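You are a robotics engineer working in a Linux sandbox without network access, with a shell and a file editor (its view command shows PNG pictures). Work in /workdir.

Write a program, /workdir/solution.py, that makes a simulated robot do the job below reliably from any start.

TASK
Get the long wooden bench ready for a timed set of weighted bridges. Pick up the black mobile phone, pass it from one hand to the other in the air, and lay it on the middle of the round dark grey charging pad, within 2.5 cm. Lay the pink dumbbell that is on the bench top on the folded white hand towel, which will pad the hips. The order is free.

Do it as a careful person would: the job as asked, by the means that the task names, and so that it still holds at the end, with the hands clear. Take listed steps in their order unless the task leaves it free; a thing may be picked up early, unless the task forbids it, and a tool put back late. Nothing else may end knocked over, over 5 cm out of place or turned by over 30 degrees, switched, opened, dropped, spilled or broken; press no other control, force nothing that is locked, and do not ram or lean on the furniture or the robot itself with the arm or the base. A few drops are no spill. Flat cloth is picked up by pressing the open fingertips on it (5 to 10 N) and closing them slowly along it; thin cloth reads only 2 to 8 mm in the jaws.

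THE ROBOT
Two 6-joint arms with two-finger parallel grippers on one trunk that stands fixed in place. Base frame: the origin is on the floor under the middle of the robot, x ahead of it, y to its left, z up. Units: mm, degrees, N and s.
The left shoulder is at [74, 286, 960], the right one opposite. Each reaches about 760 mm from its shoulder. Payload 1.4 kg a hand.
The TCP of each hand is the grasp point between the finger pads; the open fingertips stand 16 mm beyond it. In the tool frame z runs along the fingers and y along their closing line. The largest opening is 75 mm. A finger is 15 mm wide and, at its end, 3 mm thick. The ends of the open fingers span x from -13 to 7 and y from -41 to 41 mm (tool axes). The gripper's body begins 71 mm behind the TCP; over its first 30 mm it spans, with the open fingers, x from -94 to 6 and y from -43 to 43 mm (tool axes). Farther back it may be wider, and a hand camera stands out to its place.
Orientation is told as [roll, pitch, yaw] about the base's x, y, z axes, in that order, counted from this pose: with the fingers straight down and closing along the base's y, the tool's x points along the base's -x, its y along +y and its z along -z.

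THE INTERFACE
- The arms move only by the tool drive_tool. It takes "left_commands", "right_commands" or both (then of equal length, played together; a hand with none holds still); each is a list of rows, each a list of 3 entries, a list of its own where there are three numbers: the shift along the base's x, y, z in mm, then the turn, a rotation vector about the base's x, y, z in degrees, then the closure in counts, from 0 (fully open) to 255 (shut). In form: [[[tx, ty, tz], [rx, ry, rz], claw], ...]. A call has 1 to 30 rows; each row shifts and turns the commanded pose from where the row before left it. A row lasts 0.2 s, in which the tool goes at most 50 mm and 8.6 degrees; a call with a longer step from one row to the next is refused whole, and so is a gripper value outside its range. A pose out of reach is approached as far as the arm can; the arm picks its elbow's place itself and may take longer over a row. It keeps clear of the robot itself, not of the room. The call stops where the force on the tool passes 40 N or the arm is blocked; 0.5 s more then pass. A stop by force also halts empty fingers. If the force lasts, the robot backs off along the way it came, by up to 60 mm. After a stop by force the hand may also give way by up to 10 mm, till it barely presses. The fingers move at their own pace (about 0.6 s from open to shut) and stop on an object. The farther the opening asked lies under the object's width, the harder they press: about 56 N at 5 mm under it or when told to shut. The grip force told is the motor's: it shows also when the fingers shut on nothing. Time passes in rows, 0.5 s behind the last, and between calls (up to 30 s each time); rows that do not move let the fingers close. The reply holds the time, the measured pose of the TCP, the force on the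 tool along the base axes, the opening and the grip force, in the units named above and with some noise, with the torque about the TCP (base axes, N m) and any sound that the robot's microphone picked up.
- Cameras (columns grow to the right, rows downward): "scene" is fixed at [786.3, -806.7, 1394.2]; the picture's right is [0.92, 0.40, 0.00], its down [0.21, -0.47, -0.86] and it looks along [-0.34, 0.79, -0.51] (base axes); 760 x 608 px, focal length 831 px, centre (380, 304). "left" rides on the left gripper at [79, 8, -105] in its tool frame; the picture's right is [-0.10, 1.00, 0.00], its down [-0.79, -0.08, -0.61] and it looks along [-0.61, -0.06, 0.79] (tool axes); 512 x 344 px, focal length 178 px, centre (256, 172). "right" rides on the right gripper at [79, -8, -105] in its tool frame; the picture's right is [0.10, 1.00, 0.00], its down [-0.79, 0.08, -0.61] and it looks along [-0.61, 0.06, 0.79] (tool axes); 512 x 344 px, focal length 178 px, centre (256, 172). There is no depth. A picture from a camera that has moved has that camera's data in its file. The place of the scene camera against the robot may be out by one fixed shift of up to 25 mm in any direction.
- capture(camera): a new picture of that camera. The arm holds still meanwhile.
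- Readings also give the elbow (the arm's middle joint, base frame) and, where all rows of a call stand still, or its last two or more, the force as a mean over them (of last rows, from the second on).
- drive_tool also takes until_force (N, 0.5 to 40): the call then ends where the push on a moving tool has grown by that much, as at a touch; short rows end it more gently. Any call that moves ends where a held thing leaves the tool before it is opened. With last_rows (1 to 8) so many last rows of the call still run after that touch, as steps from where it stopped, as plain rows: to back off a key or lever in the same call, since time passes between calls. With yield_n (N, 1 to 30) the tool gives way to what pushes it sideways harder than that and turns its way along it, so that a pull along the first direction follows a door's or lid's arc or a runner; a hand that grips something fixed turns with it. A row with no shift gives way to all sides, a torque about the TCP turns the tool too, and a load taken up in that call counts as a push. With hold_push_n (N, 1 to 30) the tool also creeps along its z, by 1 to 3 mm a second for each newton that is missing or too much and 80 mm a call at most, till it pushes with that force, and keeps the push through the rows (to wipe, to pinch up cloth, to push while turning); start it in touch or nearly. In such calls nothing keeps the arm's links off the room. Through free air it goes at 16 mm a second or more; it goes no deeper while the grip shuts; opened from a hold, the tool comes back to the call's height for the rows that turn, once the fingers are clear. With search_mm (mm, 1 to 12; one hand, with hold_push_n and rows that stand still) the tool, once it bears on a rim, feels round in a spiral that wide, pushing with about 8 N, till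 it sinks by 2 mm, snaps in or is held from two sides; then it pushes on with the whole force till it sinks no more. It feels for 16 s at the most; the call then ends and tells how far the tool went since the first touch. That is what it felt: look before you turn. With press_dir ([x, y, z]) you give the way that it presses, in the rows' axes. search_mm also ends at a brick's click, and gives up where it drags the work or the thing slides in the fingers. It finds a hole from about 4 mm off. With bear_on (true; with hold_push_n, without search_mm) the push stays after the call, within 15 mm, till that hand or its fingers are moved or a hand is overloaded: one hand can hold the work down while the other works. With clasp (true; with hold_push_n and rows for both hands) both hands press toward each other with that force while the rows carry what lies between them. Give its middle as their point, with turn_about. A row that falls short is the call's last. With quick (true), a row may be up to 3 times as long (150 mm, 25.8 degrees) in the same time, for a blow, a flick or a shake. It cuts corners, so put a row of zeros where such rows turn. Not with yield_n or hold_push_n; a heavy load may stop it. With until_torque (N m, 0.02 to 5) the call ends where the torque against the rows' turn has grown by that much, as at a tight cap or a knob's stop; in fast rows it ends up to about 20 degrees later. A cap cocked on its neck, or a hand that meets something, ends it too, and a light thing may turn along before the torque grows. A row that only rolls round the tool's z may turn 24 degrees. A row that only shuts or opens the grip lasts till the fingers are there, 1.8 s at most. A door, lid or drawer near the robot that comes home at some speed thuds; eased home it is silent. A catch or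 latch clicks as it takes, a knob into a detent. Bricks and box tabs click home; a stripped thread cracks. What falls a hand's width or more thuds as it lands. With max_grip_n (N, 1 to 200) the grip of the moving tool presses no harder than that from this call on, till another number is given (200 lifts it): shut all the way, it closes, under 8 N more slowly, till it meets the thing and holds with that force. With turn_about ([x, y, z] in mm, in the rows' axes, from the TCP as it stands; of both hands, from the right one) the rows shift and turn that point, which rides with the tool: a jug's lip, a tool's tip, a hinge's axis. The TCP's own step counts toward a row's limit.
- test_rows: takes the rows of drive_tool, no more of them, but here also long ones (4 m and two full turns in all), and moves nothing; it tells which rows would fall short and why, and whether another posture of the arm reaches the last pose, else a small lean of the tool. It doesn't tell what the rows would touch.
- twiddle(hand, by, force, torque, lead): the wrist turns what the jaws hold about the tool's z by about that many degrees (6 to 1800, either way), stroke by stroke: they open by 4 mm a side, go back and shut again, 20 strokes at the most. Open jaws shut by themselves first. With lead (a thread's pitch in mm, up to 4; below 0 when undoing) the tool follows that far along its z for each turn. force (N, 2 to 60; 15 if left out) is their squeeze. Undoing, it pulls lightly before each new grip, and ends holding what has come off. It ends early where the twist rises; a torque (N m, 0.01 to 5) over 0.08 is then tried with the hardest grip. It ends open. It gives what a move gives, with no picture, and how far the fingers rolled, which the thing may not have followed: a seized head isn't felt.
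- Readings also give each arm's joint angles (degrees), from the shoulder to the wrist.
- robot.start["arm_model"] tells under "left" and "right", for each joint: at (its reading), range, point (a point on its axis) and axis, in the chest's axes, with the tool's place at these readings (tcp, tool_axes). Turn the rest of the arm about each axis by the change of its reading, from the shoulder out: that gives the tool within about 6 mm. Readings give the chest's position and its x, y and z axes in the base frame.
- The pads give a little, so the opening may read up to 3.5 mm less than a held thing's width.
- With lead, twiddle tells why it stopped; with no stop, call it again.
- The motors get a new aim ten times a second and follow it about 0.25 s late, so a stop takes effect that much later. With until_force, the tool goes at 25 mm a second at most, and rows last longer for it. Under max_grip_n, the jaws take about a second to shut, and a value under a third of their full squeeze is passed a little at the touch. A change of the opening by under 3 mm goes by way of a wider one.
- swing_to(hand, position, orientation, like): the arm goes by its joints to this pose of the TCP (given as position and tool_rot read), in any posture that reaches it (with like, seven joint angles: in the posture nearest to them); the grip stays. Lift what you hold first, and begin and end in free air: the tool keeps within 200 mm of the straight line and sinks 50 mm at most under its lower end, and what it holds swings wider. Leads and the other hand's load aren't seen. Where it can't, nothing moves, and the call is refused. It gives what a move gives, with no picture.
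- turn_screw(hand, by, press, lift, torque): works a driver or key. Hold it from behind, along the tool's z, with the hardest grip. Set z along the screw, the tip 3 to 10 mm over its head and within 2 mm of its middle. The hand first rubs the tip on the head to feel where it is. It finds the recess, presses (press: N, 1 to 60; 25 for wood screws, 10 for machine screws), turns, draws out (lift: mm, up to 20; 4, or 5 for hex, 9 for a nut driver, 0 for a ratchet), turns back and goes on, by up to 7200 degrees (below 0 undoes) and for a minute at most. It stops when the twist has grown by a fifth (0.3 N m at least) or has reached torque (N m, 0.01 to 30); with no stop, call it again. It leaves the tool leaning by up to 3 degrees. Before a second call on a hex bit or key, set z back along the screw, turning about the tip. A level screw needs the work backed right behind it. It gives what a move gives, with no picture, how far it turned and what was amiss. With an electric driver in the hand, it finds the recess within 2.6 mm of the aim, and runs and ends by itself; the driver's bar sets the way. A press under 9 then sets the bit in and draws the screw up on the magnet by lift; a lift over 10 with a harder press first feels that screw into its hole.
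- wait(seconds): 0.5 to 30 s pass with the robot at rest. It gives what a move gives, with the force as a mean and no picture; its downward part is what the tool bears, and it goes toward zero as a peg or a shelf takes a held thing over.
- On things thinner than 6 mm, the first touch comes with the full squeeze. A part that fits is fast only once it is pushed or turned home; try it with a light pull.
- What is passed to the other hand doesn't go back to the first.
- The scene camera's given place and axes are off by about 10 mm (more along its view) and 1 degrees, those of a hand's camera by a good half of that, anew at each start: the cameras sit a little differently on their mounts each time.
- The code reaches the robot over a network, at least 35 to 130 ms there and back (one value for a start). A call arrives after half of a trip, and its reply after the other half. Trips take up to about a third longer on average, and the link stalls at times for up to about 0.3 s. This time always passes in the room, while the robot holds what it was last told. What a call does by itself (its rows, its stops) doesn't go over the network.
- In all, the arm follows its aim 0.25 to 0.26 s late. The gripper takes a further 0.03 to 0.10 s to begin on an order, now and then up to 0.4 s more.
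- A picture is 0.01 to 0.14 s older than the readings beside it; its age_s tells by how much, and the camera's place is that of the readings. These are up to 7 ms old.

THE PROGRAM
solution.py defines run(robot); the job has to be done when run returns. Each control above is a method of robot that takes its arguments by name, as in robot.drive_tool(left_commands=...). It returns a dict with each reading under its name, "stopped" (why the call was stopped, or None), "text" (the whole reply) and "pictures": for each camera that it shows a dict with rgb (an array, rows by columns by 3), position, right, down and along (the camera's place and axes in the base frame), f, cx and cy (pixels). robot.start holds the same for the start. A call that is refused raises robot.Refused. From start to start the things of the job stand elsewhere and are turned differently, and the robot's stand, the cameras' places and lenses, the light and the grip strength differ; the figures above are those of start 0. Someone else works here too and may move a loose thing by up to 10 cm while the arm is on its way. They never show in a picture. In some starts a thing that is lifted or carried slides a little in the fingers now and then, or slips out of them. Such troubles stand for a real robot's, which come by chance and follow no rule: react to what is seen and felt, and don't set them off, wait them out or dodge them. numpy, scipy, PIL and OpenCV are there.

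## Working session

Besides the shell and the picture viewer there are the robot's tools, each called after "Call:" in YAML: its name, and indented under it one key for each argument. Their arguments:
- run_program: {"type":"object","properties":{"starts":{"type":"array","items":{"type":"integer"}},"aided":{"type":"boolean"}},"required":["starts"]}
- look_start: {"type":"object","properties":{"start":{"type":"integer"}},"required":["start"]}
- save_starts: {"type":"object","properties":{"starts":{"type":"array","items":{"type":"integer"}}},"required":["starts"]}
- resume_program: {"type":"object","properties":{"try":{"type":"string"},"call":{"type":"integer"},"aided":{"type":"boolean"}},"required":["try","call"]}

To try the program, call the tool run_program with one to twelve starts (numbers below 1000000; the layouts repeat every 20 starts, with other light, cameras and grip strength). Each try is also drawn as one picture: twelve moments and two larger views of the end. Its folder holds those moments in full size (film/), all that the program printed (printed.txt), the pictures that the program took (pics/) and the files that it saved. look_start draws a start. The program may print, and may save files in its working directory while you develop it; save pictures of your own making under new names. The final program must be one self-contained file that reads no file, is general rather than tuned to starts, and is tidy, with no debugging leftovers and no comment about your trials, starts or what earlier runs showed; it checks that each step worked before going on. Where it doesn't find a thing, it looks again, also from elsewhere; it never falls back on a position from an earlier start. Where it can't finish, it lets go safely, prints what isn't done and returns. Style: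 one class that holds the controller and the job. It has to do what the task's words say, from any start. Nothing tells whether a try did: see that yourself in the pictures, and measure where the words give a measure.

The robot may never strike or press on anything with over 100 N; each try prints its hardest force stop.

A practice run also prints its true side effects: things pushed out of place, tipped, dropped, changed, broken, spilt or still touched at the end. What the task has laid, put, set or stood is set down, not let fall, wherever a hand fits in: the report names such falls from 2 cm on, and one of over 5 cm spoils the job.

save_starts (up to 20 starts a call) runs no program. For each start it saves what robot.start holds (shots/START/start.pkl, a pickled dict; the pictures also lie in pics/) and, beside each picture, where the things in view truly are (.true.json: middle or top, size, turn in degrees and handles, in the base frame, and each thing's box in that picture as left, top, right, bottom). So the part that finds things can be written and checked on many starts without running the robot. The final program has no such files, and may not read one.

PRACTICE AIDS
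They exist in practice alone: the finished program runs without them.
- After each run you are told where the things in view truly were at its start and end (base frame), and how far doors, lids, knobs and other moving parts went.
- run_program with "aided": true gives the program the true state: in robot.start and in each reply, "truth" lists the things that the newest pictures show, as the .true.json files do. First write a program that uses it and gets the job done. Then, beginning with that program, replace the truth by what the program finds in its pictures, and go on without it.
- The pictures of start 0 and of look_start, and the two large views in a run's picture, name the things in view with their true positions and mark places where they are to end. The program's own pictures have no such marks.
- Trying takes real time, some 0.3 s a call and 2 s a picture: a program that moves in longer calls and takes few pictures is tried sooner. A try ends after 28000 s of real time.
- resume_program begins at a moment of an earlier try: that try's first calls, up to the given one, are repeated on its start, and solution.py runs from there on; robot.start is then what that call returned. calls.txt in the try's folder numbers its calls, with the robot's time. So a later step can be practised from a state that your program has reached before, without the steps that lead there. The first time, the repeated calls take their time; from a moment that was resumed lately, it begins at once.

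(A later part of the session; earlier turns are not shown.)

```bash
cat /tmp/bash_jobs.1000/d7111eebd688/stdout | tail -80; cat /tmp/bash_jobs.1000/d7111eebd688/rc; ps aux | grep python | head
```

```text
plan phone 1.5 right [-50.    0.   12.8   0.  -32.    0. ]
plan phone 2.8 right [-50.    0.   12.8   0.  -32.    0. ]
## Trouble: the phone has moved.
plan phone 2.6 right [-50.    0.   12.8   0.  -32.    0. ]
plan phone 2.6 left [-52.    0.   12.1   0.  -44.    0. ]
plan phone 0.9 left [-50.    0.   12.5   0.  -38.    0. ]
## Trouble: the left hand was stopped: stopped in row 10 (le
plan phone 3.5 right [-50.    0.   12.8   0.  -32.    0. ]
plan phone 3.2 right [-50.    0.   12.8   0.  -32.    0. ]
meeting 0.4 [ 457.5 -108.5  860. ] 96.00000000000001 [-54.  
## Done.
0
0 pad [-3. 43.] to/ph/db/ti [-7. 13.] [ -8. -18.] [-18.  -8.] [ -0. -15.] yaws 1 0 0 [(0.5, 2)]
1 pad [-15.  42.] to/ph/db/ti [-6.  7.] [-0. -7.] [-4. -4.] [ 6. -6.] yaws 1 1 5 [(0.5099999904632568, 1)]
2 pad [16.  6.] to/ph/db/ti [-0. -3.] [2. 2.] [ 4. -2.] [0. 5.] yaws 0 0 0 [(0.6499999761581421, 1)]
7 pad [-12.  36.] to/ph/db/ti [-5.  1.] [  5. -15.] [ -4. -11.] [ 6. -9.] yaws 0 1 0 [(0.46000000834465027, 1)
13 pad [-11.   7.] to/ph/db/ti [ 2. -3.] [-1.  0.] [2. 1.] [-4.  2.] yaws 0 0 -5 [(0.3400000035762787, 1)]
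[-3.3  2.9 -0.4 -7.6 -4.1 -5.1  1.6 -4.8] [3.4 6.  4.3 8.  7.7 4.2 3.9 7.2]
agent     5200  0.0  0.0   4320  2684 ?        S    00:29   0:00 grep pythoncat: /tmp/bash_jobs.1000/d7111eebd688/rc: No such file or directory
```

```bash
cd /workdir/dev; wc -l p1.py p2.py p3.py p4.py pdev.py; cat p1.py; cat p2.py
```

```text
   72 p1.py
  370 p2.py
  114 p3.py
  695 p4.py
   47 pdev.py
 1298 total
"""Lay the dumbbell on the towel; pass the phone from hand to hand and lay it on the charging pad.

Things are found by fitting their outlines to the pictures. The scene camera gives rough places;
every grasp and set-down is then steered by the camera of the hand that does it, calibrated against
that hand's own fingers. Poses are 4x4 matrices in the base frame, in mm and degrees.
"""
import itertools

import cv2
import numpy as np
from scipy.spatial.transform import Rotation

BENCH_Z = 780.0
BENCH_FRONT = 170.0  # nearer than this stands the robot itself
UP = np.array([0.0, 0.0, 1.0])
SIDE = {"left": 1.0, "right": -1.0}


# ---------------------------------------------------------------- poses

def make_pose(position=(0, 0, 0), yaw=0.0, pitch=0.0, roll=0.0):
    angles = np.radians([yaw, pitch, roll])
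    (cy, cp, cr), (sy, sp, sr) = np.cos(angles), np.sin(angles)
    return np.array([[cy * cp, cy * sp * sr - sy * cr, cy * sp * cr + sy * sr, position[0]],
                     [sy * cp, sy * sp * sr + cy * cr, sy * sp * cr - cy * sr, position[1]],
                     [-sp, cp * sr, cp * cr, position[2]],
                     [0.0, 0.0, 0.0, 1.0]])


FINGERS_DOWN = make_pose(pitch=180)
HALF_TURN = make_pose(yaw=180)


def tool_pose(position, yaw=0.0, lean=0.0):
    """Fingers down, leaning forward by `lean`, with forward turned by `yaw`."""
    return make_pose(position, yaw, -lean) @ FINGERS_DOWN


def carry(pose, points):
    return np.asarray(points, float) @ pose[:3, :3].T + pose[:3, 3]


def nudged(pose, step):
    """The pose shifted by step[:3] and turned about its own origin by the rotation vector step[3:]."""
    out = pose.copy()
    out[:3, 3] += step[:3]
    if len(step) > 3:
        out[:3, :3] = Rotation.from_rotvec(step[3:], degrees=True).as_matrix() @ pose[:3, :3]
    return out


def step_between(start, end):
    turn = Rotation.from_matrix(end[:3, :3] @ start[:3, :3].T).as_rotvec(degrees=True)
    return np.r_[end[:3, 3] - start[:3, 3], turn]


def distance(a, b):
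    return float(np.linalg.norm((a[:3, 3] - b[:3, 3])[:2]))


def facing(pose, like):
    """Of the pose and its half turn, the one that points the way of `like`."""
    return pose if pose[:3, 0] @ like[:3, 0] >= 0 else pose @ HALF_TURN


def yaw_of(pose):
    return np.degrees(np.arctan2(pose[1, 0], pose[0, 0]))


def wrap(angle):
    return (angle + 180.0) % 360.0 - 180.0


# ---------------------------------------------------------------- shapes (lists of convex parts)

def ring(radius, count):
    angle = np.arange(count) * 2 * np.pi / count
    return radius * np.c_[np.cos(angle), np.sin(angle)]


def along_x(*sections):
    return np.vstack([np.c_[np.full(count, x), ring(radius, count)] for x, radius, count in sections])


def along_z(*sections):
    return along_x(*sections)[:, [1, 2, 0]]


def box(xs, ys, zs):
    return np.array(list(itertools.product(xs, ys, zs)), float)


PHONE_CORNER = along_z((-5, 5.5, 12), (-3.5, 7, 12), (3.5, 7, 12), (5, 5.5, 12))
PHONE = [np.vstack([PHONE_CORNER + corner for corner in box((-60, 60), (-26.5, 26.5), (0,))])]
SCREEN = [box((-53.4, 42.4), (-27.7, 27.7), (5,))]
SCREEN_BAR = box((-40, -31, -22, -13, -4, 5, 14, 23, 32), (-15, -14, -13), (5,)).reshape(-1, 3, 3)
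PAD = [along_z((-5, 53.5, 36), (3, 53.5, 36), (5, 52, 36))]
TOWEL = [box((-125, 125), (-215, 215), (-11, 11))]
DUMBBELL = [along_x((-50, 15, 16), (0, 17, 16), (50, 15, 16))] + [
    along_x((50 * s, 29, 6), (55 * s, 34.6, 6), (84 * s, 34.6, 6), (89 * s, 29, 6)) for s in (-1, 1)]
TIMER = [box((-89, 89), (-49, 49), (-31, 31))]
TIMER_KEY = np.array([-58.0, -10.0, 35.0])
REST_Z = {"phone": BENCH_Z + 5, "dumbbell": BENCH_Z + 30, "pad": BENCH_Z + 5, "towel": BENCH_Z + 11,
          "timer": BENCH_Z + 31}

# The outlines of the open left fingers as their camera sees them (tool axes); the right hand is the mirror image.
FINGER_OUTLINES = [
    np.array([[-49.3, -62.0, -61.5], [6.6, -62.0, -61.5], [6.5, -62.0, -53.4], [6.3, -44.6, -11.2],
              [5.6, -40.5, 15.6], [7.9, -37.5, 15.2], [-4.5, -37.5, 16.5], [-16.8, -37.5, 3.1],
              [-60.5, -40.8, -42.3]]),
    np.array([[-42.8, 39.6, -27.4], [-15.9, 37.5, 0.3], [-3.5, 37.5, 14.0], [7.3, 37.5, 14.0],
              [6.8, 40.2, 14.8], [6.3, 45.2, -11.2], [5.9, 60.5, -46.8], [5.2, 61.9, -50.9],
              [3.7, 63.1, -68.4], [-27.8, 59.7, -70.2]])]


def nominal_mount(hand):
    """The hand camera's pose in the tool frame, by design."""
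    side = SIDE[hand]
    right, along = np.array([-0.0976 * side, 0.9952, 0.0]), np.array([-0.6093, -0.0598 * side, 0.7907])
    mount = make_pose((79.3, 7.8 * side, -103.8))
    mount[:3, :3] = Rotation.from_matrix(np.c_[right, np.cross(along, right), along]).as_matrix()
    return mount


def finger_outlines(hand, width=75.0):
    shut = (75.0 - width) / 2
    return [(line + [0, way * shut, 0]) * [1, SIDE[hand], 1] for line, way in zip(FINGER_OUTLINES, (1, -1))]


# ---------------------------------------------------------------- pictures

def make_view(picture, pose=None):
    """A picture with its camera's pose and the channels in which the things stand out."""
    if pose is None:
        pose = make_pose(picture["position"])
        axes = np.c_[picture["right"], picture["down"], picture["along"]]
        pose[:3, :3] = Rotation.from_matrix(axes).as_matrix()
    rgb = cv2.GaussianBlur(picture["rgb"].astype(np.float32), (0, 0), 0.6)
    red, green, blue = np.log(rgb + 12).transpose(2, 0, 1)
    pale = blue - red
    return {"pose": pose, "f": picture["f"], "centre": np.array([picture["cx"], picture["cy"]]),
            "free": np.ones(red.shape, np.float32), "pale": pale,
            "blue": rgb[..., 2] / 150, "dark": -rgb[..., 0] / 80, "green": green - np.maximum(red, blue + 0.3),
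            "pink": np.clip((red - 2 * green + blue) / 0.7, 0, 1.2) * np.clip((rgb[..., 2] - 8) / 12, 0, 1),
            "grey": np.minimum(pale, -0.3) - red / 1.5,
            "white": (np.minimum(pale, -0.4) + np.minimum(blue, 4.8) - 2) * np.clip((rgb[..., 0] - 70) / 40, 0, 1)}


def project(view, points):
    local = (points - view["pose"][:3, 3]) @ view["pose"][:3, :3]
    return view["centre"] + view["f"] * local[..., :2] / np.maximum(local[..., 2:], 1.0)


def rays(view, pixels):
    flat = (np.asarray(pixels, float) - view["centre"]) / view["f"]
    return np.c_[flat, np.ones(len(flat))] @ view["pose"][:3, :3].T


def at_height(view, sights, height):
    eye = view["pose"][:3, 3]
    return eye + sights * (height - eye[2]) / sights[..., 2:]


def sample(image, pixels, outside=None):
    count = pixels.size // 2
    grid = np.resize((pixels - 0.5).astype(np.float32), (count // 1024 + 1, 1024, 2))
    border = cv2.BORDER_REPLICATE if outside is None else cv2.BORDER_CONSTANT
    values = cv2.remap(image, grid, None, cv2.INTER_LINEAR, borderMode=border, borderValue=outside or 0)
    return values.ravel()[:count].reshape(pixels.shape[:-1])


def blank_out(view, pixels, margin=3):
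    polygon = np.clip(pixels, -3000, 3000).round().astype(np.int32)
    cv2.fillPoly(view["free"], [polygon], 0)
    cv2.polylines(view["free"], [polygon], True, 0, 2 * margin + 1)


def blank_body(view, pose, points):
    blank_out(view, cv2.convexHull(project(view, carry(pose, points)).astype(np.float32))[:, 0], margin=2)


def edge_points(view, pose, lines, spacing):
    """Points along clockwise lines (object frame), with their outward normals in the picture."""
    points, normals = [], []
    for line in lines:
        pixels = project(view, carry(pose, line))
        legs = np.diff(pixels, axis=0)
        lengths = np.maximum(np.linalg.norm(legs, axis=1), 1e-6)
        ends = np.cumsum(lengths)
        count = int(np.clip(ends[-1] / spacing, 4, 200))
        at = (np.arange(count) + 0.5) * ends[-1] / count
        leg = np.searchsorted(ends, at)
        back = ((ends[leg] - at) / lengths[leg])[:, None]
        points.append(line[leg] * back + line[leg + 1] * (1 - back))
        normals.append(legs[leg, ::-1] * [1, -1] / lengths[leg, None])
    return np.vstack(points), np.vstack(normals)


def silhouette(view, pose, parts, spacing=3.0):
    """Edge points on the outline of a union of convex parts."""
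    hulls = []
    for part in parts:
        pixels = project(view, carry(pose, part)).astype(np.float32)
        order = cv2.convexHull(pixels, returnPoints=False).ravel()
        hulls.append((part[np.r_[order, order[0]]], pixels[order]))
    points, normals = [], []
    for line, own in hulls:
        spots, outward = edge_points(view, pose, [line], spacing)
        beside = project(view, carry(pose, spots)) + 1.5 * outward
        seen = np.ones(len(spots), bool)
        for hull in (hull for _, hull in hulls if hull is not own):
            seen &= [cv2.pointPolygonTest(hull, tuple(pixel), False) < 0 for pixel in beside]
        points.append(spots[seen])
        normals.append(outward[seen])
    return np.vstack(points), np.vstack(normals)


def find_edges(image, pixels, normals, reach):
    """Along each normal: where the image falls most steeply, and by how much it falls there."""
    offsets = np.arange(-reach - 1, reach + 1.01, 0.25)
    profile = sample(image, pixels[:, None] + offsets[:, None] * normals[:, None])
    fall = profile[:, :-8] - profile[:, 8:]
    peak = np.clip(fall.argmax(1), 1, fall.shape[1] - 2)
    before, top, after = (fall[np.arange(len(peak)), peak + k] for k in (-1, 0, 1))
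    between = np.clip(0.5 * (before - after) / np.minimum(before - 2 * top + after, -1e-6), -1, 1)
    return offsets[peak + 4] + 0.25 * between, top


def solve_pose(pose, misfit, prior, spread, rounds=3, robust=True):
    """Gauss-Newton on misfit(pose), pulled toward the prior by 1 / spread."""
    for _ in range(rounds):
        now = misfit(pose)
        slope = np.array([misfit(nudged(pose, 0.02 * axis)) - now for axis in np.eye(6)]).T / 0.02
        trust = 1 / (1 + now ** 2) if robust else np.ones(len(now))
        pull = 1 / np.square(spread)
        stiffness = slope.T @ (slope * trust[:, None]) + np.diag(pull)
        pose = nudged(pose, -np.linalg.solve(stiffness, slope.T @ (trust * now) + pull * step_between(prior, pose)))
    return pose


def fit_outline(view, outlines, pose, prior, spread, reaches, slack):
    """Draws a pose onto the edges, given {channel: function of the pose that returns points and normals}.

    Returns the pose and, for each outline, the share of its seen part that fits and the share that is seen.
    """
    for reach in reaches:
        traces = []
        for channel, outline in outlines.items():
            points, normals = outline(pose)
            pixels = project(view, carry(pose, points))
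            offset, fall = find_edges(view[channel], pixels, normals, reach)
            seen = sample(view["free"], pixels, outside=0) > 0.99
            traces.append((points, normals, pixels + offset[:, None] * normals, fall * seen, seen))
        points, normals, edges, fall, seen = (np.concatenate(part) for part in zip(*traces))
        weight = np.clip(fall / 0.2 - 0.4, 0, 1) / (slack * reach / 2)
        if seen.sum() < 10:
            return pose, *np.zeros(2 * len(outlines))

        def gap(trial):
            return ((project(view, carry(trial, points)) - edges) * normals).sum(1)

        pose = solve_pose(pose, lambda trial: gap(trial) * weight, prior, spread)
    fits = np.split((np.abs(gap(pose)) < slack) & (fall > 0.14), np.cumsum([len(trace[0]) for trace in traces]))
    return pose, *(share for fit, (*_, seen) in zip(fits, traces)
                   for share in (fit.sum() / max(seen.sum(), 1), seen.mean()))


def calibrate_mount(hand, pictures):
    """The camera's pose in the tool frame and how well it fits, from pictures of the open fingers."""
    view = make_view(pictures[0], np.eye(4))
    view["dark"] = np.min([make_view(picture, np.eye(4))["dark"] for picture in pictures], axis=0)
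    mount = nominal_mount(hand)
    lines = [carry(np.linalg.inv(mount), line[::int(SIDE[hand])]) for line in finger_outlines(hand)]
    points, normals = edge_points(view, np.eye(4), lines, 3.0)
    shifts = box(np.arange(-14, 14.1, 1.5), np.arange(-14, 14.1, 1.5), np.arange(-26, 26.1, 2))
    pixels = project(view, points + shifts[:, None])
    contrast = sample(view["dark"], pixels - 2.5 * normals) - sample(view["dark"], pixels + 2.5 * normals)
    guess = make_pose(shifts[np.clip(contrast, -0.6, 0.6).mean(1).argmax()])
    error, fit, _ = fit_outline(view, {"dark": lambda pose: edge_points(view, pose, lines, 3.0)}, guess, np.eye(4),
                                [10, 10, 20, 0.8, 0.8, 0.8], reaches=(4, 3, 2, 2), slack=0.8)
    return mount @ np.linalg.inv(error), fit


def search_outline(view, channel, parts, places, yaws, probe, keep=3):
    """The level poses, among places x yaws, whose inside stands out best, each with its contrast."""
    pixels = project(view, places)
    places = places[np.all((pixels > -20) & (pixels < 2 * view["centre"] + 20), axis=1)]
    if not len(places):
        return []
    scores = []
    for yaw in yaws:
        model = make_pose(np.median(places, axis=0), yaw)
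        points, normals = silhouette(view, model, parts)
        some = np.linspace(0, len(points), 36, endpoint=False).astype(int)
        points, normals = carry(model, points[some]), normals[some]
        pixels = project(view, points)
        outward = rays(view, pixels + normals) - rays(view, pixels)
        outward *= probe / np.linalg.norm(outward, axis=1)[:, None]
        inner, outer = (project(view, places[:, None] + (points - model[:3, 3] + way * outward)) for way in (-1, 1))
        contrast = np.clip(sample(view[channel], inner) - sample(view[channel], outer), -0.7, 0.7)
        seen = sample(view["free"], inner, outside=0) * sample(view["free"], outer, outside=0)
        scores.append((contrast * seen + 0.15 * (1 - seen)).mean(1))
    scores = np.array(scores)
    best_yaw, scores = scores.argmax(0), scores.max(0)
    found = []
    for _ in range(keep):
        best = scores.argmax()
        found.append((make_pose(places[best], yaws[best_yaw[best]]), scores[best]))
        scores[np.linalg.norm(places - places[best], axis=1) < 40] = -1
    return found


def places_around(near, radius, step, heights):
    across = np.arange(-radius, radius + 1, step)
    places = box(near[0] + across, near[1] + across, heights)
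    return places[np.linalg.norm(places[:, :2] - near[:2], axis=1) <= radius]


def find_towel(view, near, radius):
    """The towel's outline is soft, so it is judged by its contrast and only loosely fitted."""
    places = places_around(near, radius, 16, [REST_Z["towel"]])
    places = places[places[:, 0] > BENCH_FRONT]
    for guess, contrast in search_outline(view, "white", TOWEL, places, np.arange(0, 180, 6), 22, keep=1):
        if contrast > 0.3:
            DEBUG.append(("towel", round(contrast, 2), 0, True, guess[:3, 3]))  # DEV
            return fit_outline(view, {"white": lambda pose: silhouette(view, pose, TOWEL)}, guess, guess,
                               [1e3, 1e3, 1, 0.1, 0.1, 1e3], reaches=(14, 10, 7, 5), slack=2.0)[0]
    return None


def find_timer(view):
    """The hands must keep off the timer. The picture's edge often cuts it, so it is sought round its green key."""
    _, _, patches, middles = cv2.connectedComponentsWithStats((view["green"] > 0.05).astype(np.uint8))
    keys = at_height(view, rays(view, middles[1:] + 0.5), REST_Z["timer"] + TIMER_KEY[2])
    areas = patches[1:, cv2.CC_STAT_AREA] * ((keys - view["pose"][:3, 3]) ** 2).sum(1) / view["f"] ** 2
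    keys = keys[(areas > 150) & (areas < 1200) & (keys[:, 0] > BENCH_FRONT)]
    for guess, contrast in search_outline(view, "grey", [TIMER[0] - TIMER_KEY], keys, np.arange(0, 360, 5), 9, keep=1):
        DEBUG.append(("timer", round(contrast, 2), len(keys), True, guess[:3, 3]))  # DEV
        if contrast > 0.2:
            return guess @ make_pose(-TIMER_KEY)
    return None


# shape, channel, yaws, grid step (mm), probe depth (mm), edge slack (px)
SEARCHES = {"dumbbell": (DUMBBELL, "pink", np.arange(0, 180, 10), 8, 7, 2.0), "pad": (PAD, "grey", [0], 5, 5, 1.5)}


def find_solid(view, name, expected, radius, spread):
    """The pose of the dumbbell or the pad: where it is expected, or else within `radius` of that; or None."""
    parts, channel, yaws, step, probe, slack = SEARCHES[name]
    near = expected[:3, 3]

    def fitted(guess):
        pose, fit, seen = fit_outline(view, {channel: lambda pose: silhouette(view, pose, parts)}, guess,
                                      level_prior(guess, expected), spread, reaches=(10, 7, 5, 4, 3), slack=slack)
        level = abs(pose[2, 3] - near[2]) < 45 and abs(pose[2, 0]) < 0.3
        good = level and seen >= 0.22 and fit >= max(0.65, 1 - seen / 2)
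        DEBUG.append((name, round(fit, 2), round(seen, 2), good, pose[:3, 3].round()))  # DEV
        return (fit * seen if good else 0.0), fit, pose

    score, fit, pose = fitted(expected)
    if score and fit >= 0.8:
        return pose
    heights = near[2] + np.array([0] if radius > 250 else [-18, -6, 6, 18])
    guesses = search_outline(view, channel, parts, places_around(near, radius, step, heights), yaws, probe)
    score, _, pose = max([(score, fit, pose)] + [fitted(guess) for guess, _ in guesses], key=lambda found: found[0])
    return pose if score else None


DEBUG = []  # DEV
def screen_corners(view):
    """For each bright bluish-white patch, the four corners of a quadrilateral that fills it."""
    for palest in (0.02, -0.08, -0.2):
        mask = ((view["pale"] > palest) & (view["blue"] > 0.7)).astype(np.uint8)
        mask = cv2.morphologyEx(mask, cv2.MORPH_CLOSE, np.ones((2, 2), np.uint8))
        contours = cv2.findContours(mask, cv2.RETR_EXTERNAL, cv2.CHAIN_APPROX_SIMPLE)[0]
        hulls = sorted((cv2.convexHull(contour) for contour in contours), key=cv2.contourArea, reverse=True)
        for hull in hulls[:6]:
            if cv2.contourArea(hull) < 120 or len(hull) < 4:
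                continue
            corners = hull[:, 0].astype(float)
            while len(corners) > 4:
                a, b = np.roll(corners, 1, 0) - corners, np.roll(corners, -1, 0) - corners
                corners = np.delete(corners, np.abs(a[:, 0] * b[:, 1] - a[:, 1] * b[:, 0]).argmin(), 0)
            yield corners


def screen_guesses(view, expected, spread):
    """Poses of the phone that would explain the bright patches, each with either end ahead."""
    corners_3d = SCREEN[0][[0, 1, 3, 2]]
    for corners, turn in itertools.product(screen_corners(view), range(2)):
        target = np.roll(corners, turn, 0)
        solved, rotation, shift = cv2.solvePnP(corners_3d, (target - view["centre"]) / view["f"], np.eye(3), None,
                                               flags=cv2.SOLVEPNP_SQPNP)
        if not solved:
            continue
        long_side = view["pose"][:3, :3] @ cv2.Rodrigues(rotation)[0][:, 0]
        guess = make_pose(carry(view["pose"], shift.ravel()), np.degrees(np.arctan2(long_side[1], long_side[0])))

        def corner_misfit(pose):
            return (project(view, carry(pose, corners_3d)) - target).ravel() / 2

        guess = solve_pose(guess, corner_misfit, level_prior(guess, expected), spread, rounds=5, robust=False)
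        if np.abs(corner_misfit(guess)).max() < 5:
            yield guess
            yield guess @ make_pose((2 * SCREEN[0][:, 0].mean(), 0, 0), 180)


def find_phone(view, expected, spread):
    """The pose of the phone, screen up and with its keys toward +x, or None. Glare may blot out part of the screen."""
    outlines = {"blue": lambda pose: silhouette(view, pose, SCREEN, 2.0),
                "dark": lambda pose: silhouette(view, pose, PHONE, 2.0)}
    best, best_score = None, 0.0
    for guess in itertools.chain((expected, expected @ HALF_TURN), screen_guesses(view, expected, spread)):
        pose, screen_fit, seen, body_fit, _ = fit_outline(view, outlines, guess, level_prior(guess, expected), spread,
                                                          reaches=(7, 5, 3, 2, 2, 1.5), slack=0.7)
        odd = np.abs(step_between(level_prior(pose, expected), pose) / spread).max()
        # The bar printed along one side of the screen tells which end is which.
        bar, opposite = (np.median(sample(view["dark"], project(view, carry(pose, SCREEN_BAR * [1, way, 1]))), 0).max()
                         for way in (1, -1))
        score = screen_fit + body_fit - 0.03 * odd + 0.3 * (bar > opposite)
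        CANDS.append((pose, screen_fit, body_fit, seen, odd, bar - opposite, is_screen(view, pose)))  # DEV
        if screen_fit + body_fit > 1.05 and seen > 0.55 and odd < 6 and score > best_score and is_screen(view, pose):
            best, best_score = pose, score
        if best_score > 1.9:
            break
    return best


CANDS = []  # DEV
def level_prior(guess, expected):
    """The expected pose, slid and turned within its own plane to where the guess lies."""
    local = np.linalg.inv(expected) @ guess
    return expected @ make_pose([*local[:2, 3], 0], yaw_of(local))


def is_screen(view, pose):
    """Bright, nearly colourless and with dark print on it."""
    pixels = project(view, carry(pose, box(np.arange(-45, 36, 2.5), np.arange(-20, 21, 4), (5,))))
    blue = sample(view["blue"], pixels)
    return np.median(sample(view["pale"], pixels)) > -0.15 and np.median(blue) > 0.8 and blue.min() < 0.85 * blue.max()
```

```bash
cd /workdir/dev; cat p3.py; sed -n 1,330p p4.py
```

```text
# ---------------------------------------------------------------- reach and clearance

# Points on the open hand (tool axes): fingers, finger carriers, body and camera.
HAND_POINTS = np.vstack([box((-10, 8), (-41, 41), (16,)), box((-17, 7), (-43, 43), (2,)),
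                         box((-43, 7), (-51, 51), (-27,)), box((-94, -44, 7), (-62, 0, 62), (-60, -101)),
                         box((20, 45), (0,), (-105,)), box((71, 101), (-20, 20), (-114,)),
                         box((86,), (-20, 20), (-99, -129))])
FINGERTIP_POINTS = 12
HALF_SIZES = {"phone": (67, 34, 6), "dumbbell": (89, 35, 30), "pad": (54, 5), "towel": (128, 218, 12),
              "timer": (92, 52, 42)}  # of a box, or a disc's radius and half height
SUPPORTS = {"towel": 20.0, "pad": 10.0}  # flat things that may be brushed or lain on, with their thickness
# The robot's own beam and arm pedestals, with the margin that the arms keep from them.
ROBOT_BOXES = [(make_pose((30, 0, 830)), (142, 445, 36)),
               (make_pose((60, 300, 950)), (55, 55, 100)), (make_pose((60, -300, 950)), (55, 55, 100))]
TOOL_TO_WRIST = make_pose((-44, 0, -166.3), pitch=-90)
JOINT_RANGES = np.array([[-88, 118], [-88, 175], [-88, 88], [-88, 88], [-118, 118]])  # shoulder to roll


def box_of(name):
    return box(*[(-half, half) for half in HALF_SIZES[name]])


def arm_base(hand):
    return np.array([60.0, 300.0 * SIDE[hand], 960.0])


def arm_terms(hand, pose):
    """A tool pose as the arm sees it: the wrist's heading, radius and height, and the hand's pitch, swing and roll."""
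    wrist = pose @ TOOL_TO_WRIST
    x, y, height = wrist[:3, 3] - arm_base(hand)
    heading = np.degrees(np.arctan2(y, x))
    turn = make_pose(yaw=-heading) @ wrist
    angles = np.arctan2(-turn[2, 0], turn[0, 0]), np.arcsin(turn[1, 0]), np.arctan2(-turn[1, 2], turn[1, 1])
    return np.array([heading, np.hypot(x, y), height, *np.degrees(angles)])


def pose_from_terms(hand, heading, radius, height, pitch, swing, roll):
    return (make_pose(arm_base(hand), heading) @ make_pose((radius, 0, height), pitch=pitch)
            @ make_pose(yaw=swing, roll=roll) @ np.linalg.inv(TOOL_TO_WRIST))


def spare_reach(hand, pose):
    """How far the arm is from full stretch (mm) and from a joint's end (degrees) with its tool at this pose."""
    _, radius, height, pitch, swing, roll = arm_terms(hand, pose)
    radius, height = radius - 74 * np.cos(np.radians(pitch)) - 20, height + 74 * np.sin(np.radians(pitch))
    upper, fore, span = 264.0, 252.2, np.hypot(radius, height)
    bend = np.arccos(min((span ** 2 - upper ** 2 - fore ** 2) / (2 * upper * fore), 1.0))
    shoulder = np.degrees(np.arctan2(radius, height) - np.arctan2(fore * np.sin(bend), upper + fore * np.cos(bend)))
    elbow = np.degrees(bend) + 13.8
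    joints = np.array([shoulder, elbow, pitch - shoulder - elbow + 90, swing, roll])
    return upper + fore - span, np.minimum(joints - JOINT_RANGES[:, 0], JOINT_RANGES[:, 1] - joints).min()


def clearance(points, bodies):
    """The least distance of the points from the bodies (pose, half size); negative inside one."""
    least = np.inf
    for pose, half in bodies:
        local = (points - pose[:3, 3]) @ pose[:3, :3]
        beyond = np.abs(local if len(half) == 3 else np.c_[np.hypot(local[:, 0], local[:, 1]), local[:, 2]]) - half
        least = min(least, (np.linalg.norm(np.maximum(beyond, 0), axis=1) + np.minimum(beyond.max(1), 0)).min())
    return least


def bodies_of(things):
    return [(pose, HALF_SIZES[name]) for name, pose in things.items()]


def margin_cost(margin, least, ample):
    """0 for an ample margin, more for a narrow one, infinite under the least."""
    return np.inf if margin < least else 6 * max(1 - margin / ample, 0) ** 2


def pose_cost(hand, poses, things, load=(), warp=np.eye(4)):
    """How tight these tool poses are for the arm, and for the hand and the points of its load (tool axes).

    The arm's limits apply to the poses as its own readings have them, which is `warp` away from the map.
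    """
    stretch, joint = np.min([spare_reach(hand, warp @ pose) for pose in poses], axis=0)
    cost = margin_cost(stretch, 4, 50) + margin_cost(joint, 3, 25)
    if not np.isfinite(cost):
        return cost
    shape = np.vstack([HAND_POINTS, np.reshape(load, (-1, 3))])
    points = np.array([carry(pose, shape) for pose in poses])
    over_bench = points[:, FINGERTIP_POINTS:len(HAND_POINTS), 2].min() - BENCH_Z
    points = points.reshape(-1, 3)
    gaps = {name: clearance(points, [(pose, HALF_SIZES[name])]) for name, pose in things.items()}
    gaps.update(bench=over_bench, robot=clearance(carry(warp, points), ROBOT_BOXES))
    return cost + max(margin_cost(gap, -np.inf if name in SUPPORTS else 1, 22) for name, gap in gaps.items())


def cheapest(options):
    """Of (cost, ...) tuples, the one of least finite cost, or None."""
    return min((option for option in options if np.isfinite(option[0])), key=lambda option: option[0], default=None)


def bearing(hand, position):
    offset = position - arm_base(hand)
    return np.degrees(np.arctan2(offset[1], offset[0]))


def arc(hand, start, end, bodies, load=(), count=24):
    """Poses from start to end along which the joints turn evenly, lifted where the hand would dip or graze."""
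    shape = np.vstack([HAND_POINTS, np.reshape(load, (-1, 3))])
    terms = np.linspace(arm_terms(hand, start), arm_terms(hand, end), count)
    poses = [pose_from_terms(hand, *between) for between in terms]
    points = np.array([carry(pose, shape) for pose in poses])
    lowest = points[..., 2].min(1)
    lifts = np.maximum(np.linspace(lowest[0], lowest[-1], count) - lowest, 0)
    room = min(20, clearance(points[0], bodies), clearance(points[-1], bodies))
    for k in range(1, count - 1):
        while clearance(points[k] + lifts[k] * UP, bodies) < room:
            lifts[k] += 4
    return [nudged(pose, lift * UP) for pose, lift in zip(poses, lifts)][1:]

# ---------------------------------------------------------------- the job

OPEN, SHUT = 0, 255
OTHER = {"left": "right", "right": "left"}
GRIP_WIDTHS = {"phone": (61, 70), "dumbbell": (24, 42)}
WEIGHTS = {"phone": 3.0, "dumbbell": 10.5}  # N, with some allowance for the joints' friction
JOINT_STIFFNESS = 80e3  # N mm / rad
CARRY_Z = {"phone": BENCH_Z + 80, "dumbbell": BENCH_Z + 105}
# Where the hand stops to look on its way to a grasp (from the grasp, in the thing's axes), and within what it must be.
STAND_OFFS = {"phone": [((-40, 0, 78), (20, 20, 20)), ((-12, 0, 40), (8, 4, 6)), ((0, 0, 17), (5, 1.8, 4)),
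                        ((0, 0, 0), (7, 2.8, 3))],
              "dumbbell": [((-60, 0, 125), (20, 20, 20)), ((-25, 0, 75), (10, 10, 10)), ((0, 0, 52), (7, 7, 7))]}
# How far a fit may stray from a level thing at its known height (x, y, z in mm; turns in degrees).
SCENE_SPREAD = np.array([1e3, 1e3, 12, 1, 1, 1e3])
HAND_SPREAD = np.array([1e3, 1e3, 15, 5, 5, 1e3])
HELD_SPREAD = np.array([1e3, 1e3, 15, 10, 10, 1e3])
STEEPEST_LEAN = 49.0  # beyond this the camera comes too near the bench
PAD_TOLERANCE = 19.0
TOWEL_TOLERANCE = 50.0
SHIFT_COST = 7.5  # of first laying the phone down at a handier place


def phone_grasp(along, lean, depth=0.0):
    """Across the phone's width, `along` its length from its middle, with the fingertips `depth` under its back."""
    grasp = tool_pose((along, 0, 0), 0, lean)
    grasp[2, 3] = -carry(grasp, HAND_POINTS[:4])[:, 2].min() - 5 - depth
    return grasp


def giving_grasps():
    """Grasps that leave one end of the phone to the other hand, each with a cost."""
    return [(cost, phone_grasp(along, lean)) for cost, along, lean in
            [(0.0, -50, 32), (0.3, -50, 38), (0.8, -52, 44), (1.0, -50, 27), (2.0, 48, -25)]]


def laying_grasps(depth):
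    """Grasps by the phone's near end that lean far enough to reach a distant pad, each with a cost."""
    return [(cost, phone_grasp(-54, lean, depth)) for cost, lean in [(0.0, 39), (0.3, 42), (1.3, 45), (3.0, 48)]]


def shifting_grasps():
    return [(abs(lean - 15) * 0.02, phone_grasp(along, lean))
            for along, lean in [(0, -15), (0, 0), (-10, 15), (-30, 25), (-50, 35), (-52, 45)]]


def dumbbell_grasps():
    """Grasps round the handle's middle: leaning along it, and rolled about it as far as the fingertips allow."""
    grasps = []
    for lean, roll in itertools.product((-5, 8, 20, 30, 40), (0, -10, 10, -20, 20)):
        grasp = make_pose(roll=roll) @ tool_pose((0, 0, 0), 0, lean)
        grasp[:3, 3] = -grasp[:3, 2] * max(0.0, -24 - carry(grasp, HAND_POINTS[:4])[:, 2].min())
        grasps.append((0.06 * abs(lean - 20) + 0.1 * abs(roll) + (lean < 0), grasp))
    return grasps


class BenchJob:
    """Controller and job. A step that fails raises RuntimeError; the job then makes things safe and looks again."""

    def __init__(self, robot):
        self.robot = robot
        self.readings = robot.start
        self.aims = {hand: self.tool(hand) for hand in SIDE}
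        self.claws = {hand: OPEN for hand in SIDE}
        self.finger_pictures = {hand: [] for hand in SIDE}
        self.mounts = {hand: nominal_mount(hand) for hand in SIDE}
        self.scene_shift = np.zeros(3)
        self.things = {}
        self.first_places = {}
        self.held = {}
        self.first_hand = self.receiver = None
        self.warps = {}
        self.attempt = None
        self.failed_attempts = []
        for hand in SIDE:
            self.calibrate(hand, robot.start["pictures"][hand])
            log("given", hand, (np.linalg.inv(self.tool(hand)) @ make_view(robot.start["pictures"][hand])["pose"]).round(4).tolist())  # DEV

    # ------------------------------------------------------------ moving

    def tool(self, hand):
        roll, pitch, yaw = self.readings[hand + "_tool_rot"]
        return make_pose(self.readings[hand + "_position"], yaw, pitch, roll) @ FINGERS_DOWN

    def play(self, hand, steps):
        """Drives the hand by these steps; False if its arm falls short on the way."""
        for first in range(0, len(steps), 30):
            rows = [[step[:3].tolist(), step[3:].tolist(), self.claws[hand]] for step in steps[first:first + 30]]
            self.readings = self.robot.drive_tool(**{hand + "_commands": rows})
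            log_move(self.readings, hand, np.sum(steps[first:first + 30], axis=0))  # DEV
            if self.readings["stopped"] or "out of reach" in self.readings["text"]:
                self.aims[hand] = self.tool(hand)
                if self.readings["stopped"]:
                    raise RuntimeError(f"the {hand} hand was stopped: {self.readings['stopped']}")
                return False
        for step in steps:
            self.aims[hand] = nudged(self.aims[hand], step)
        return True

    def follow(self, hand, poses, speed):
        """Through the poses at up to `speed` mm a row, starting and ending gently."""
        poses = [self.tool(hand)] + poses
        legs = [step_between(a, b) for a, b in zip(poses, poses[1:])]
        lengths = [max(np.linalg.norm(leg[:3]) / speed, np.linalg.norm(leg[3:]) / min(speed / 4, 7), 1e-6)
                   for leg in legs]
        ends = np.cumsum(lengths)
        count = int(np.ceil(ends[-1]))
        shares = np.ones(count) if count < 3 else np.r_[0.4, np.ones(count - 1), 0.6, 0.25]
        stops = [poses[0]]
        for at in np.cumsum(shares) * ends[-1] / shares.sum():
            leg = min(np.searchsorted(ends, at), len(legs) - 1)
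            stops.append(nudged(poses[leg], legs[leg] * (1 - (ends[leg] - at) / lengths[leg])))
        return self.play(hand, [step_between(a, b) for a, b in zip(stops, stops[1:])])

    def settle(self, hand, goal, within=(2.0, 2.0, 2.0), tries=4, speed=16):
        """Straight to the goal, making up for what the soft joints leave; `within` is in mm along, across and up."""
        axes = make_pose(yaw=yaw_of(goal))[:3, :3]
        for _ in range(tries):
            error = step_between(self.tool(hand), goal)
            if np.all(np.abs(error[:3] @ axes) < within) and np.linalg.norm(error[3:]) < 1.0:
                return
            if not self.follow(hand, [goal], speed):
                return
            if self.tool(hand)[2, 3] - self.aims[hand][2, 3] > 60:
                raise RuntimeError(f"something is in the {hand} hand's way")

    def rise(self, hand, height, speed=16):
        for _ in range(3):
            lack = height - self.tool(hand)[2, 3]
            if lack < 12 or not self.follow(hand, [nudged(self.tool(hand), lack * UP)], speed):
                return

    def travel(self, hand, goal):
        """Up to the goal's height if it is lower, then round to the goal."""
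        self.rise(hand, min(goal[2, 3], BENCH_Z + 110))
        load = carry(self.held[hand][1], box_of(self.held[hand][0])) if hand in self.held else ()
        bodies = bodies_of(self.obstacles(*(name for name, _ in self.held.values())))
        for _ in range(3):
            if self.follow(hand, arc(hand, self.tool(hand), goal, bodies, load), 22 if hand in self.held else 40):
                return
            error = step_between(self.tool(hand), goal)
            if np.linalg.norm(error[:3]) < 25 and np.linalg.norm(error[3:]) < 8:
                return
        raise RuntimeError(f"the {hand} arm does not reach")

    def park(self, hand, heading=48.0, radius=270.0):
        goal = make_pose(arm_base(hand), heading * SIDE[hand]) @ tool_pose((radius, 0, 25), 0, 10)
        if np.linalg.norm(step_between(self.tool(hand), goal)[:3]) > 25:
            self.travel(hand, goal)

    def set_claw(self, hand, claw):
        self.claws[hand] = claw
        self.play(hand, [np.zeros(6)] * 2)

    def grips(self, hand, name):
        low, high = GRIP_WIDTHS[name]
        return low < self.readings[hand + "_width"] < high and self.readings[hand + "_grasp_force"] > 8

    def let_go(self, hand):
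        self.set_claw(hand, OPEN)
        self.held.pop(hand, None)
        if self.readings[hand + "_width"] < 72:
            raise RuntimeError(f"the {hand} hand does not open")

    def take_load(self, hand, weight):
        """Tenses the soft arm by as much as the weight will bend it, so that the load then rises straight up."""
        sag = np.zeros(6)
        for joint in (arm_base(hand), self.readings[hand + "_elbow"]):
            lever = self.tool(hand)[:3, 3] - joint
            turn = np.cross(lever, -weight * UP) / JOINT_STIFFNESS
            sag += np.r_[np.cross(turn, lever), np.degrees(turn)]
        self.play(hand, [-sag / 4] * 4)

    def touch_down(self, hand, lowest, step):
        """Lowers the hand until it no longer follows or is down at `lowest`, then lets the support take the load."""
        heights = [self.tool(hand)[2, 3]]
        while heights[-1] > lowest and not (len(heights) > 3 and heights[-3] - heights[-1] < 0.6 * step):
            self.play(hand, [np.r_[-step * UP, 0, 0, 0]])
            heights.append(self.tool(hand)[2, 3])
        tension = step_between(self.aims[hand], self.tool(hand))
        tension[2] = min(tension[2], 0)
        most = np.repeat([25, 4], 3)
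        self.play(hand, [np.clip(tension, -most, most) / 5] * 5)

    # ------------------------------------------------------------ looking

    def calibrate(self, hand, picture):
        pictures = self.finger_pictures[hand]
        if len(pictures) < 3 and self.readings[hand + "_width"] > 74:
            pictures.append(picture)
            mount, fit = calibrate_mount(hand, pictures)
            log("mount", hand, round(fit, 2), step_between(nominal_mount(hand), mount))  # DEV
            if fit > 0.55:
                self.mounts[hand] = mount

    def hand_view(self, hand):
        """A new picture of the hand's camera, with the hand's own parts blanked out."""
        picture = self.robot.capture(camera=hand)["pictures"][hand]
        PICS[0] += 1  # DEV
        self.calibrate(hand, picture)
        tool = self.tool(hand)
        view = make_view(picture, tool @ self.mounts[hand])
        for line in finger_outlines(hand, self.readings[hand + "_width"]):
            blank_out(view, project(view, carry(tool, line)), margin=1)
        blank_body(view, tool, box((-94, 7), (-62, 62), (-58, -80)))
        return view

    def see(self, hand, name, expected, spread=HAND_SPREAD, radius=170):
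        """The thing's pose as the hand's camera shows it, pointing the way that is expected."""
        view = self.hand_view(hand)
        if name == "phone":
            pose = find_phone(view, expected, spread)
        else:
            pose = find_solid(view, name, expected, radius, spread)
        log_seen(self, hand, name, pose)  # DEV
        if pose is None:
            raise RuntimeError(f"the {hand} hand does not see the {name}")
        return facing(pose, expected)

    def rest_height(self, name, position):
        """The height of the thing's middle when it lies at this place."""
        for support, thickness in SUPPORTS.items():
            if name in CARRY_Z and support in self.things:
                foot = np.array([[*position[:2], REST_Z[support]]])
                if clearance(foot, [(self.things[support], HALF_SIZES[support])]) < 0:
                    return REST_Z[name] + thickness
        return REST_Z[name]

    def note(self, name, pose):
        yaw = 0.0 if name == "pad" else yaw_of(pose)
        self.things[name] = make_pose([*pose[:2, 3], self.rest_height(name, pose[:3, 3])], yaw)
        self.first_places.setdefault(name, self.things[name][:3, 3])

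    def align(self, name, seen, most):
        """Notes a thing where a hand's camera shows it. A small difference is the map's error, so all goes along."""
        shift = (seen[:3, 3] - self.things[name][:3, 3]) * [1, 1, 0]
        if np.linalg.norm(shift) < most and np.linalg.norm(self.scene_shift + shift) < 110:
            self.scene_shift += shift
            self.things = {other: nudged(pose, shift) for other, pose in self.things.items()}
            self.first_places = {other: place + shift for other, place in self.first_places.items()}
        self.note(name, seen)

    def find_all(self, view, names, spread, around, radius):
        """Notes those of the named things that the view shows, and returns their names."""
        found = {}
        for name in sorted(names, key=list(REST_Z).index):
            expected, within = make_pose([*around, REST_Z[name] + 5 * (name in CARRY_Z)]), radius
            if name in SUPPORTS and name in self.things:
                expected, within = self.things[name], 160
            if name == "phone":
                pose = find_phone(view, expected, spread)
                if pose is None:  # it may lie aslant on the edge of something
                    pose = find_phone(view, expected, HELD_SPREAD)
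            elif name == "towel":
                pose = find_towel(view, expected[:3, 3], within)
            elif name == "timer":
                pose = find_timer(view)
            else:
                pose = find_solid(view, name, expected, within, spread)
            if pose is not None:
                found[name] = pose
                for part in {"phone": PHONE, "dumbbell": DUMBBELL}.get(name, []):
                    blank_body(view, pose, part)
        for name, pose in reversed(found.items()):
            sight, height = pose[:3, 3] - view["pose"][:3, 3], REST_Z[name] + 5
            for _ in range(2):
                pose = make_pose(at_height(view, sight, height), yaw_of(pose))
                height = self.rest_height(name, pose[:3, 3])
            self.note(name, pose)
        log(f"found #{PICS[0]}", *[f"{name} {np.r_[self.things[name][:3, 3], yaw_of(self.things[name])].round()}" for name in found])  # DEV
        return set(found)

    def scene_survey(self, picture=None, names=tuple(REST_Z)):
        PICS[0] += picture is None  # DEV
        view = make_view(picture or self.robot.capture(camera="scene")["pictures"]["scene"])
        view["pose"][:3, 3] += self.scene_shift
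        return self.find_all(view, names, SCENE_SPREAD, (450, 80), 600)

    def survey(self, needed):
        """Finds the needed things anew, in one picture if it can: from the scene camera, then from the hands."""
        missing = set(needed)
        for heading, radius in ((48, 270), (75, 260), (15, 250)):
            for hand in SIDE:
                self.park(hand, heading, radius)
            found = self.scene_survey()
            if needed <= found:
                return
            missing -= found
        for hand, heading in itertools.product(SIDE, (-35, 0, -65, 25)):
            self.park(OTHER[hand])
            self.park(hand, heading, 330)
            found = self.find_all(self.hand_view(hand), needed, HAND_SPREAD, self.tool(hand)[:2, 3], 450)
            if needed <= found:
                return
            missing -= found
        if missing:
            raise RuntimeError("the " + " and the ".join(sorted(missing)) + " can't be found")

    # ------------------------------------------------------------ planning

    def obstacles(self, *without):
        return {name: pose for name, pose in self.things.items() if name not in without}

    def approach_cost(self, hand, name, thing, grasp, warp=np.eye(4)):
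        offsets = [(0, 0, 0), (0, 0, 60)] + [offset for offset, _ in STAND_OFFS[name][:2]]
        return pose_cost(hand, [thing @ nudged(grasp, offset) for offset in offsets], self.obstacles(name), warp=warp)

    def failure_cost(self, hand, pose):
        """For the pick-ups that have gone wrong at this place, and more for those with this very pose of this hand."""
        steps = [(owner, step_between(pose, other)) for owner, other in self.failed_attempts]
        return sum(2 + 2 * (owner == hand and np.linalg.norm(step[3:]) < 4.5)
                   for owner, step in steps if np.linalg.norm(step[:3]) < 25)

    def pick_options(self, hand, name, grasps, thing=None):
        """(cost, hand, the thing's pose facing as the hand does, grasp) for each feasible way to pick it up."""
        warp = self.warps.get(hand, np.eye(4)) if thing is None else np.eye(4)
        thing = self.things[name] if thing is None else thing
        change = 2 * (self.attempt is not None and self.attempt[0] != hand)
        options = [(cost + change + self.approach_cost(hand, name, pose, grasp, warp)
                    + self.failure_cost(hand, pose @ grasp), hand, pose, grasp)
                   for pose in (thing, thing @ HALF_TURN) for cost, grasp in grasps]
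        return sorted((option for option in options if np.isfinite(option[0])), key=lambda option: option[0])

    def free_spots(self, name):
        """Places on the bench between the things, where this one can lie clear of the others."""
        corners = np.array([place[:2] for place in self.first_places.values()], np.float32)
        hull = cv2.convexHull(corners)
        places = places_around(np.r_[corners.mean(0), 0], 420, 35, [REST_Z[name]])
        room = HALF_SIZES[name][0] + 12
        return [place for place in places if cv2.pointPolygonTest(hull, tuple(place[:2]), True) > -10
```

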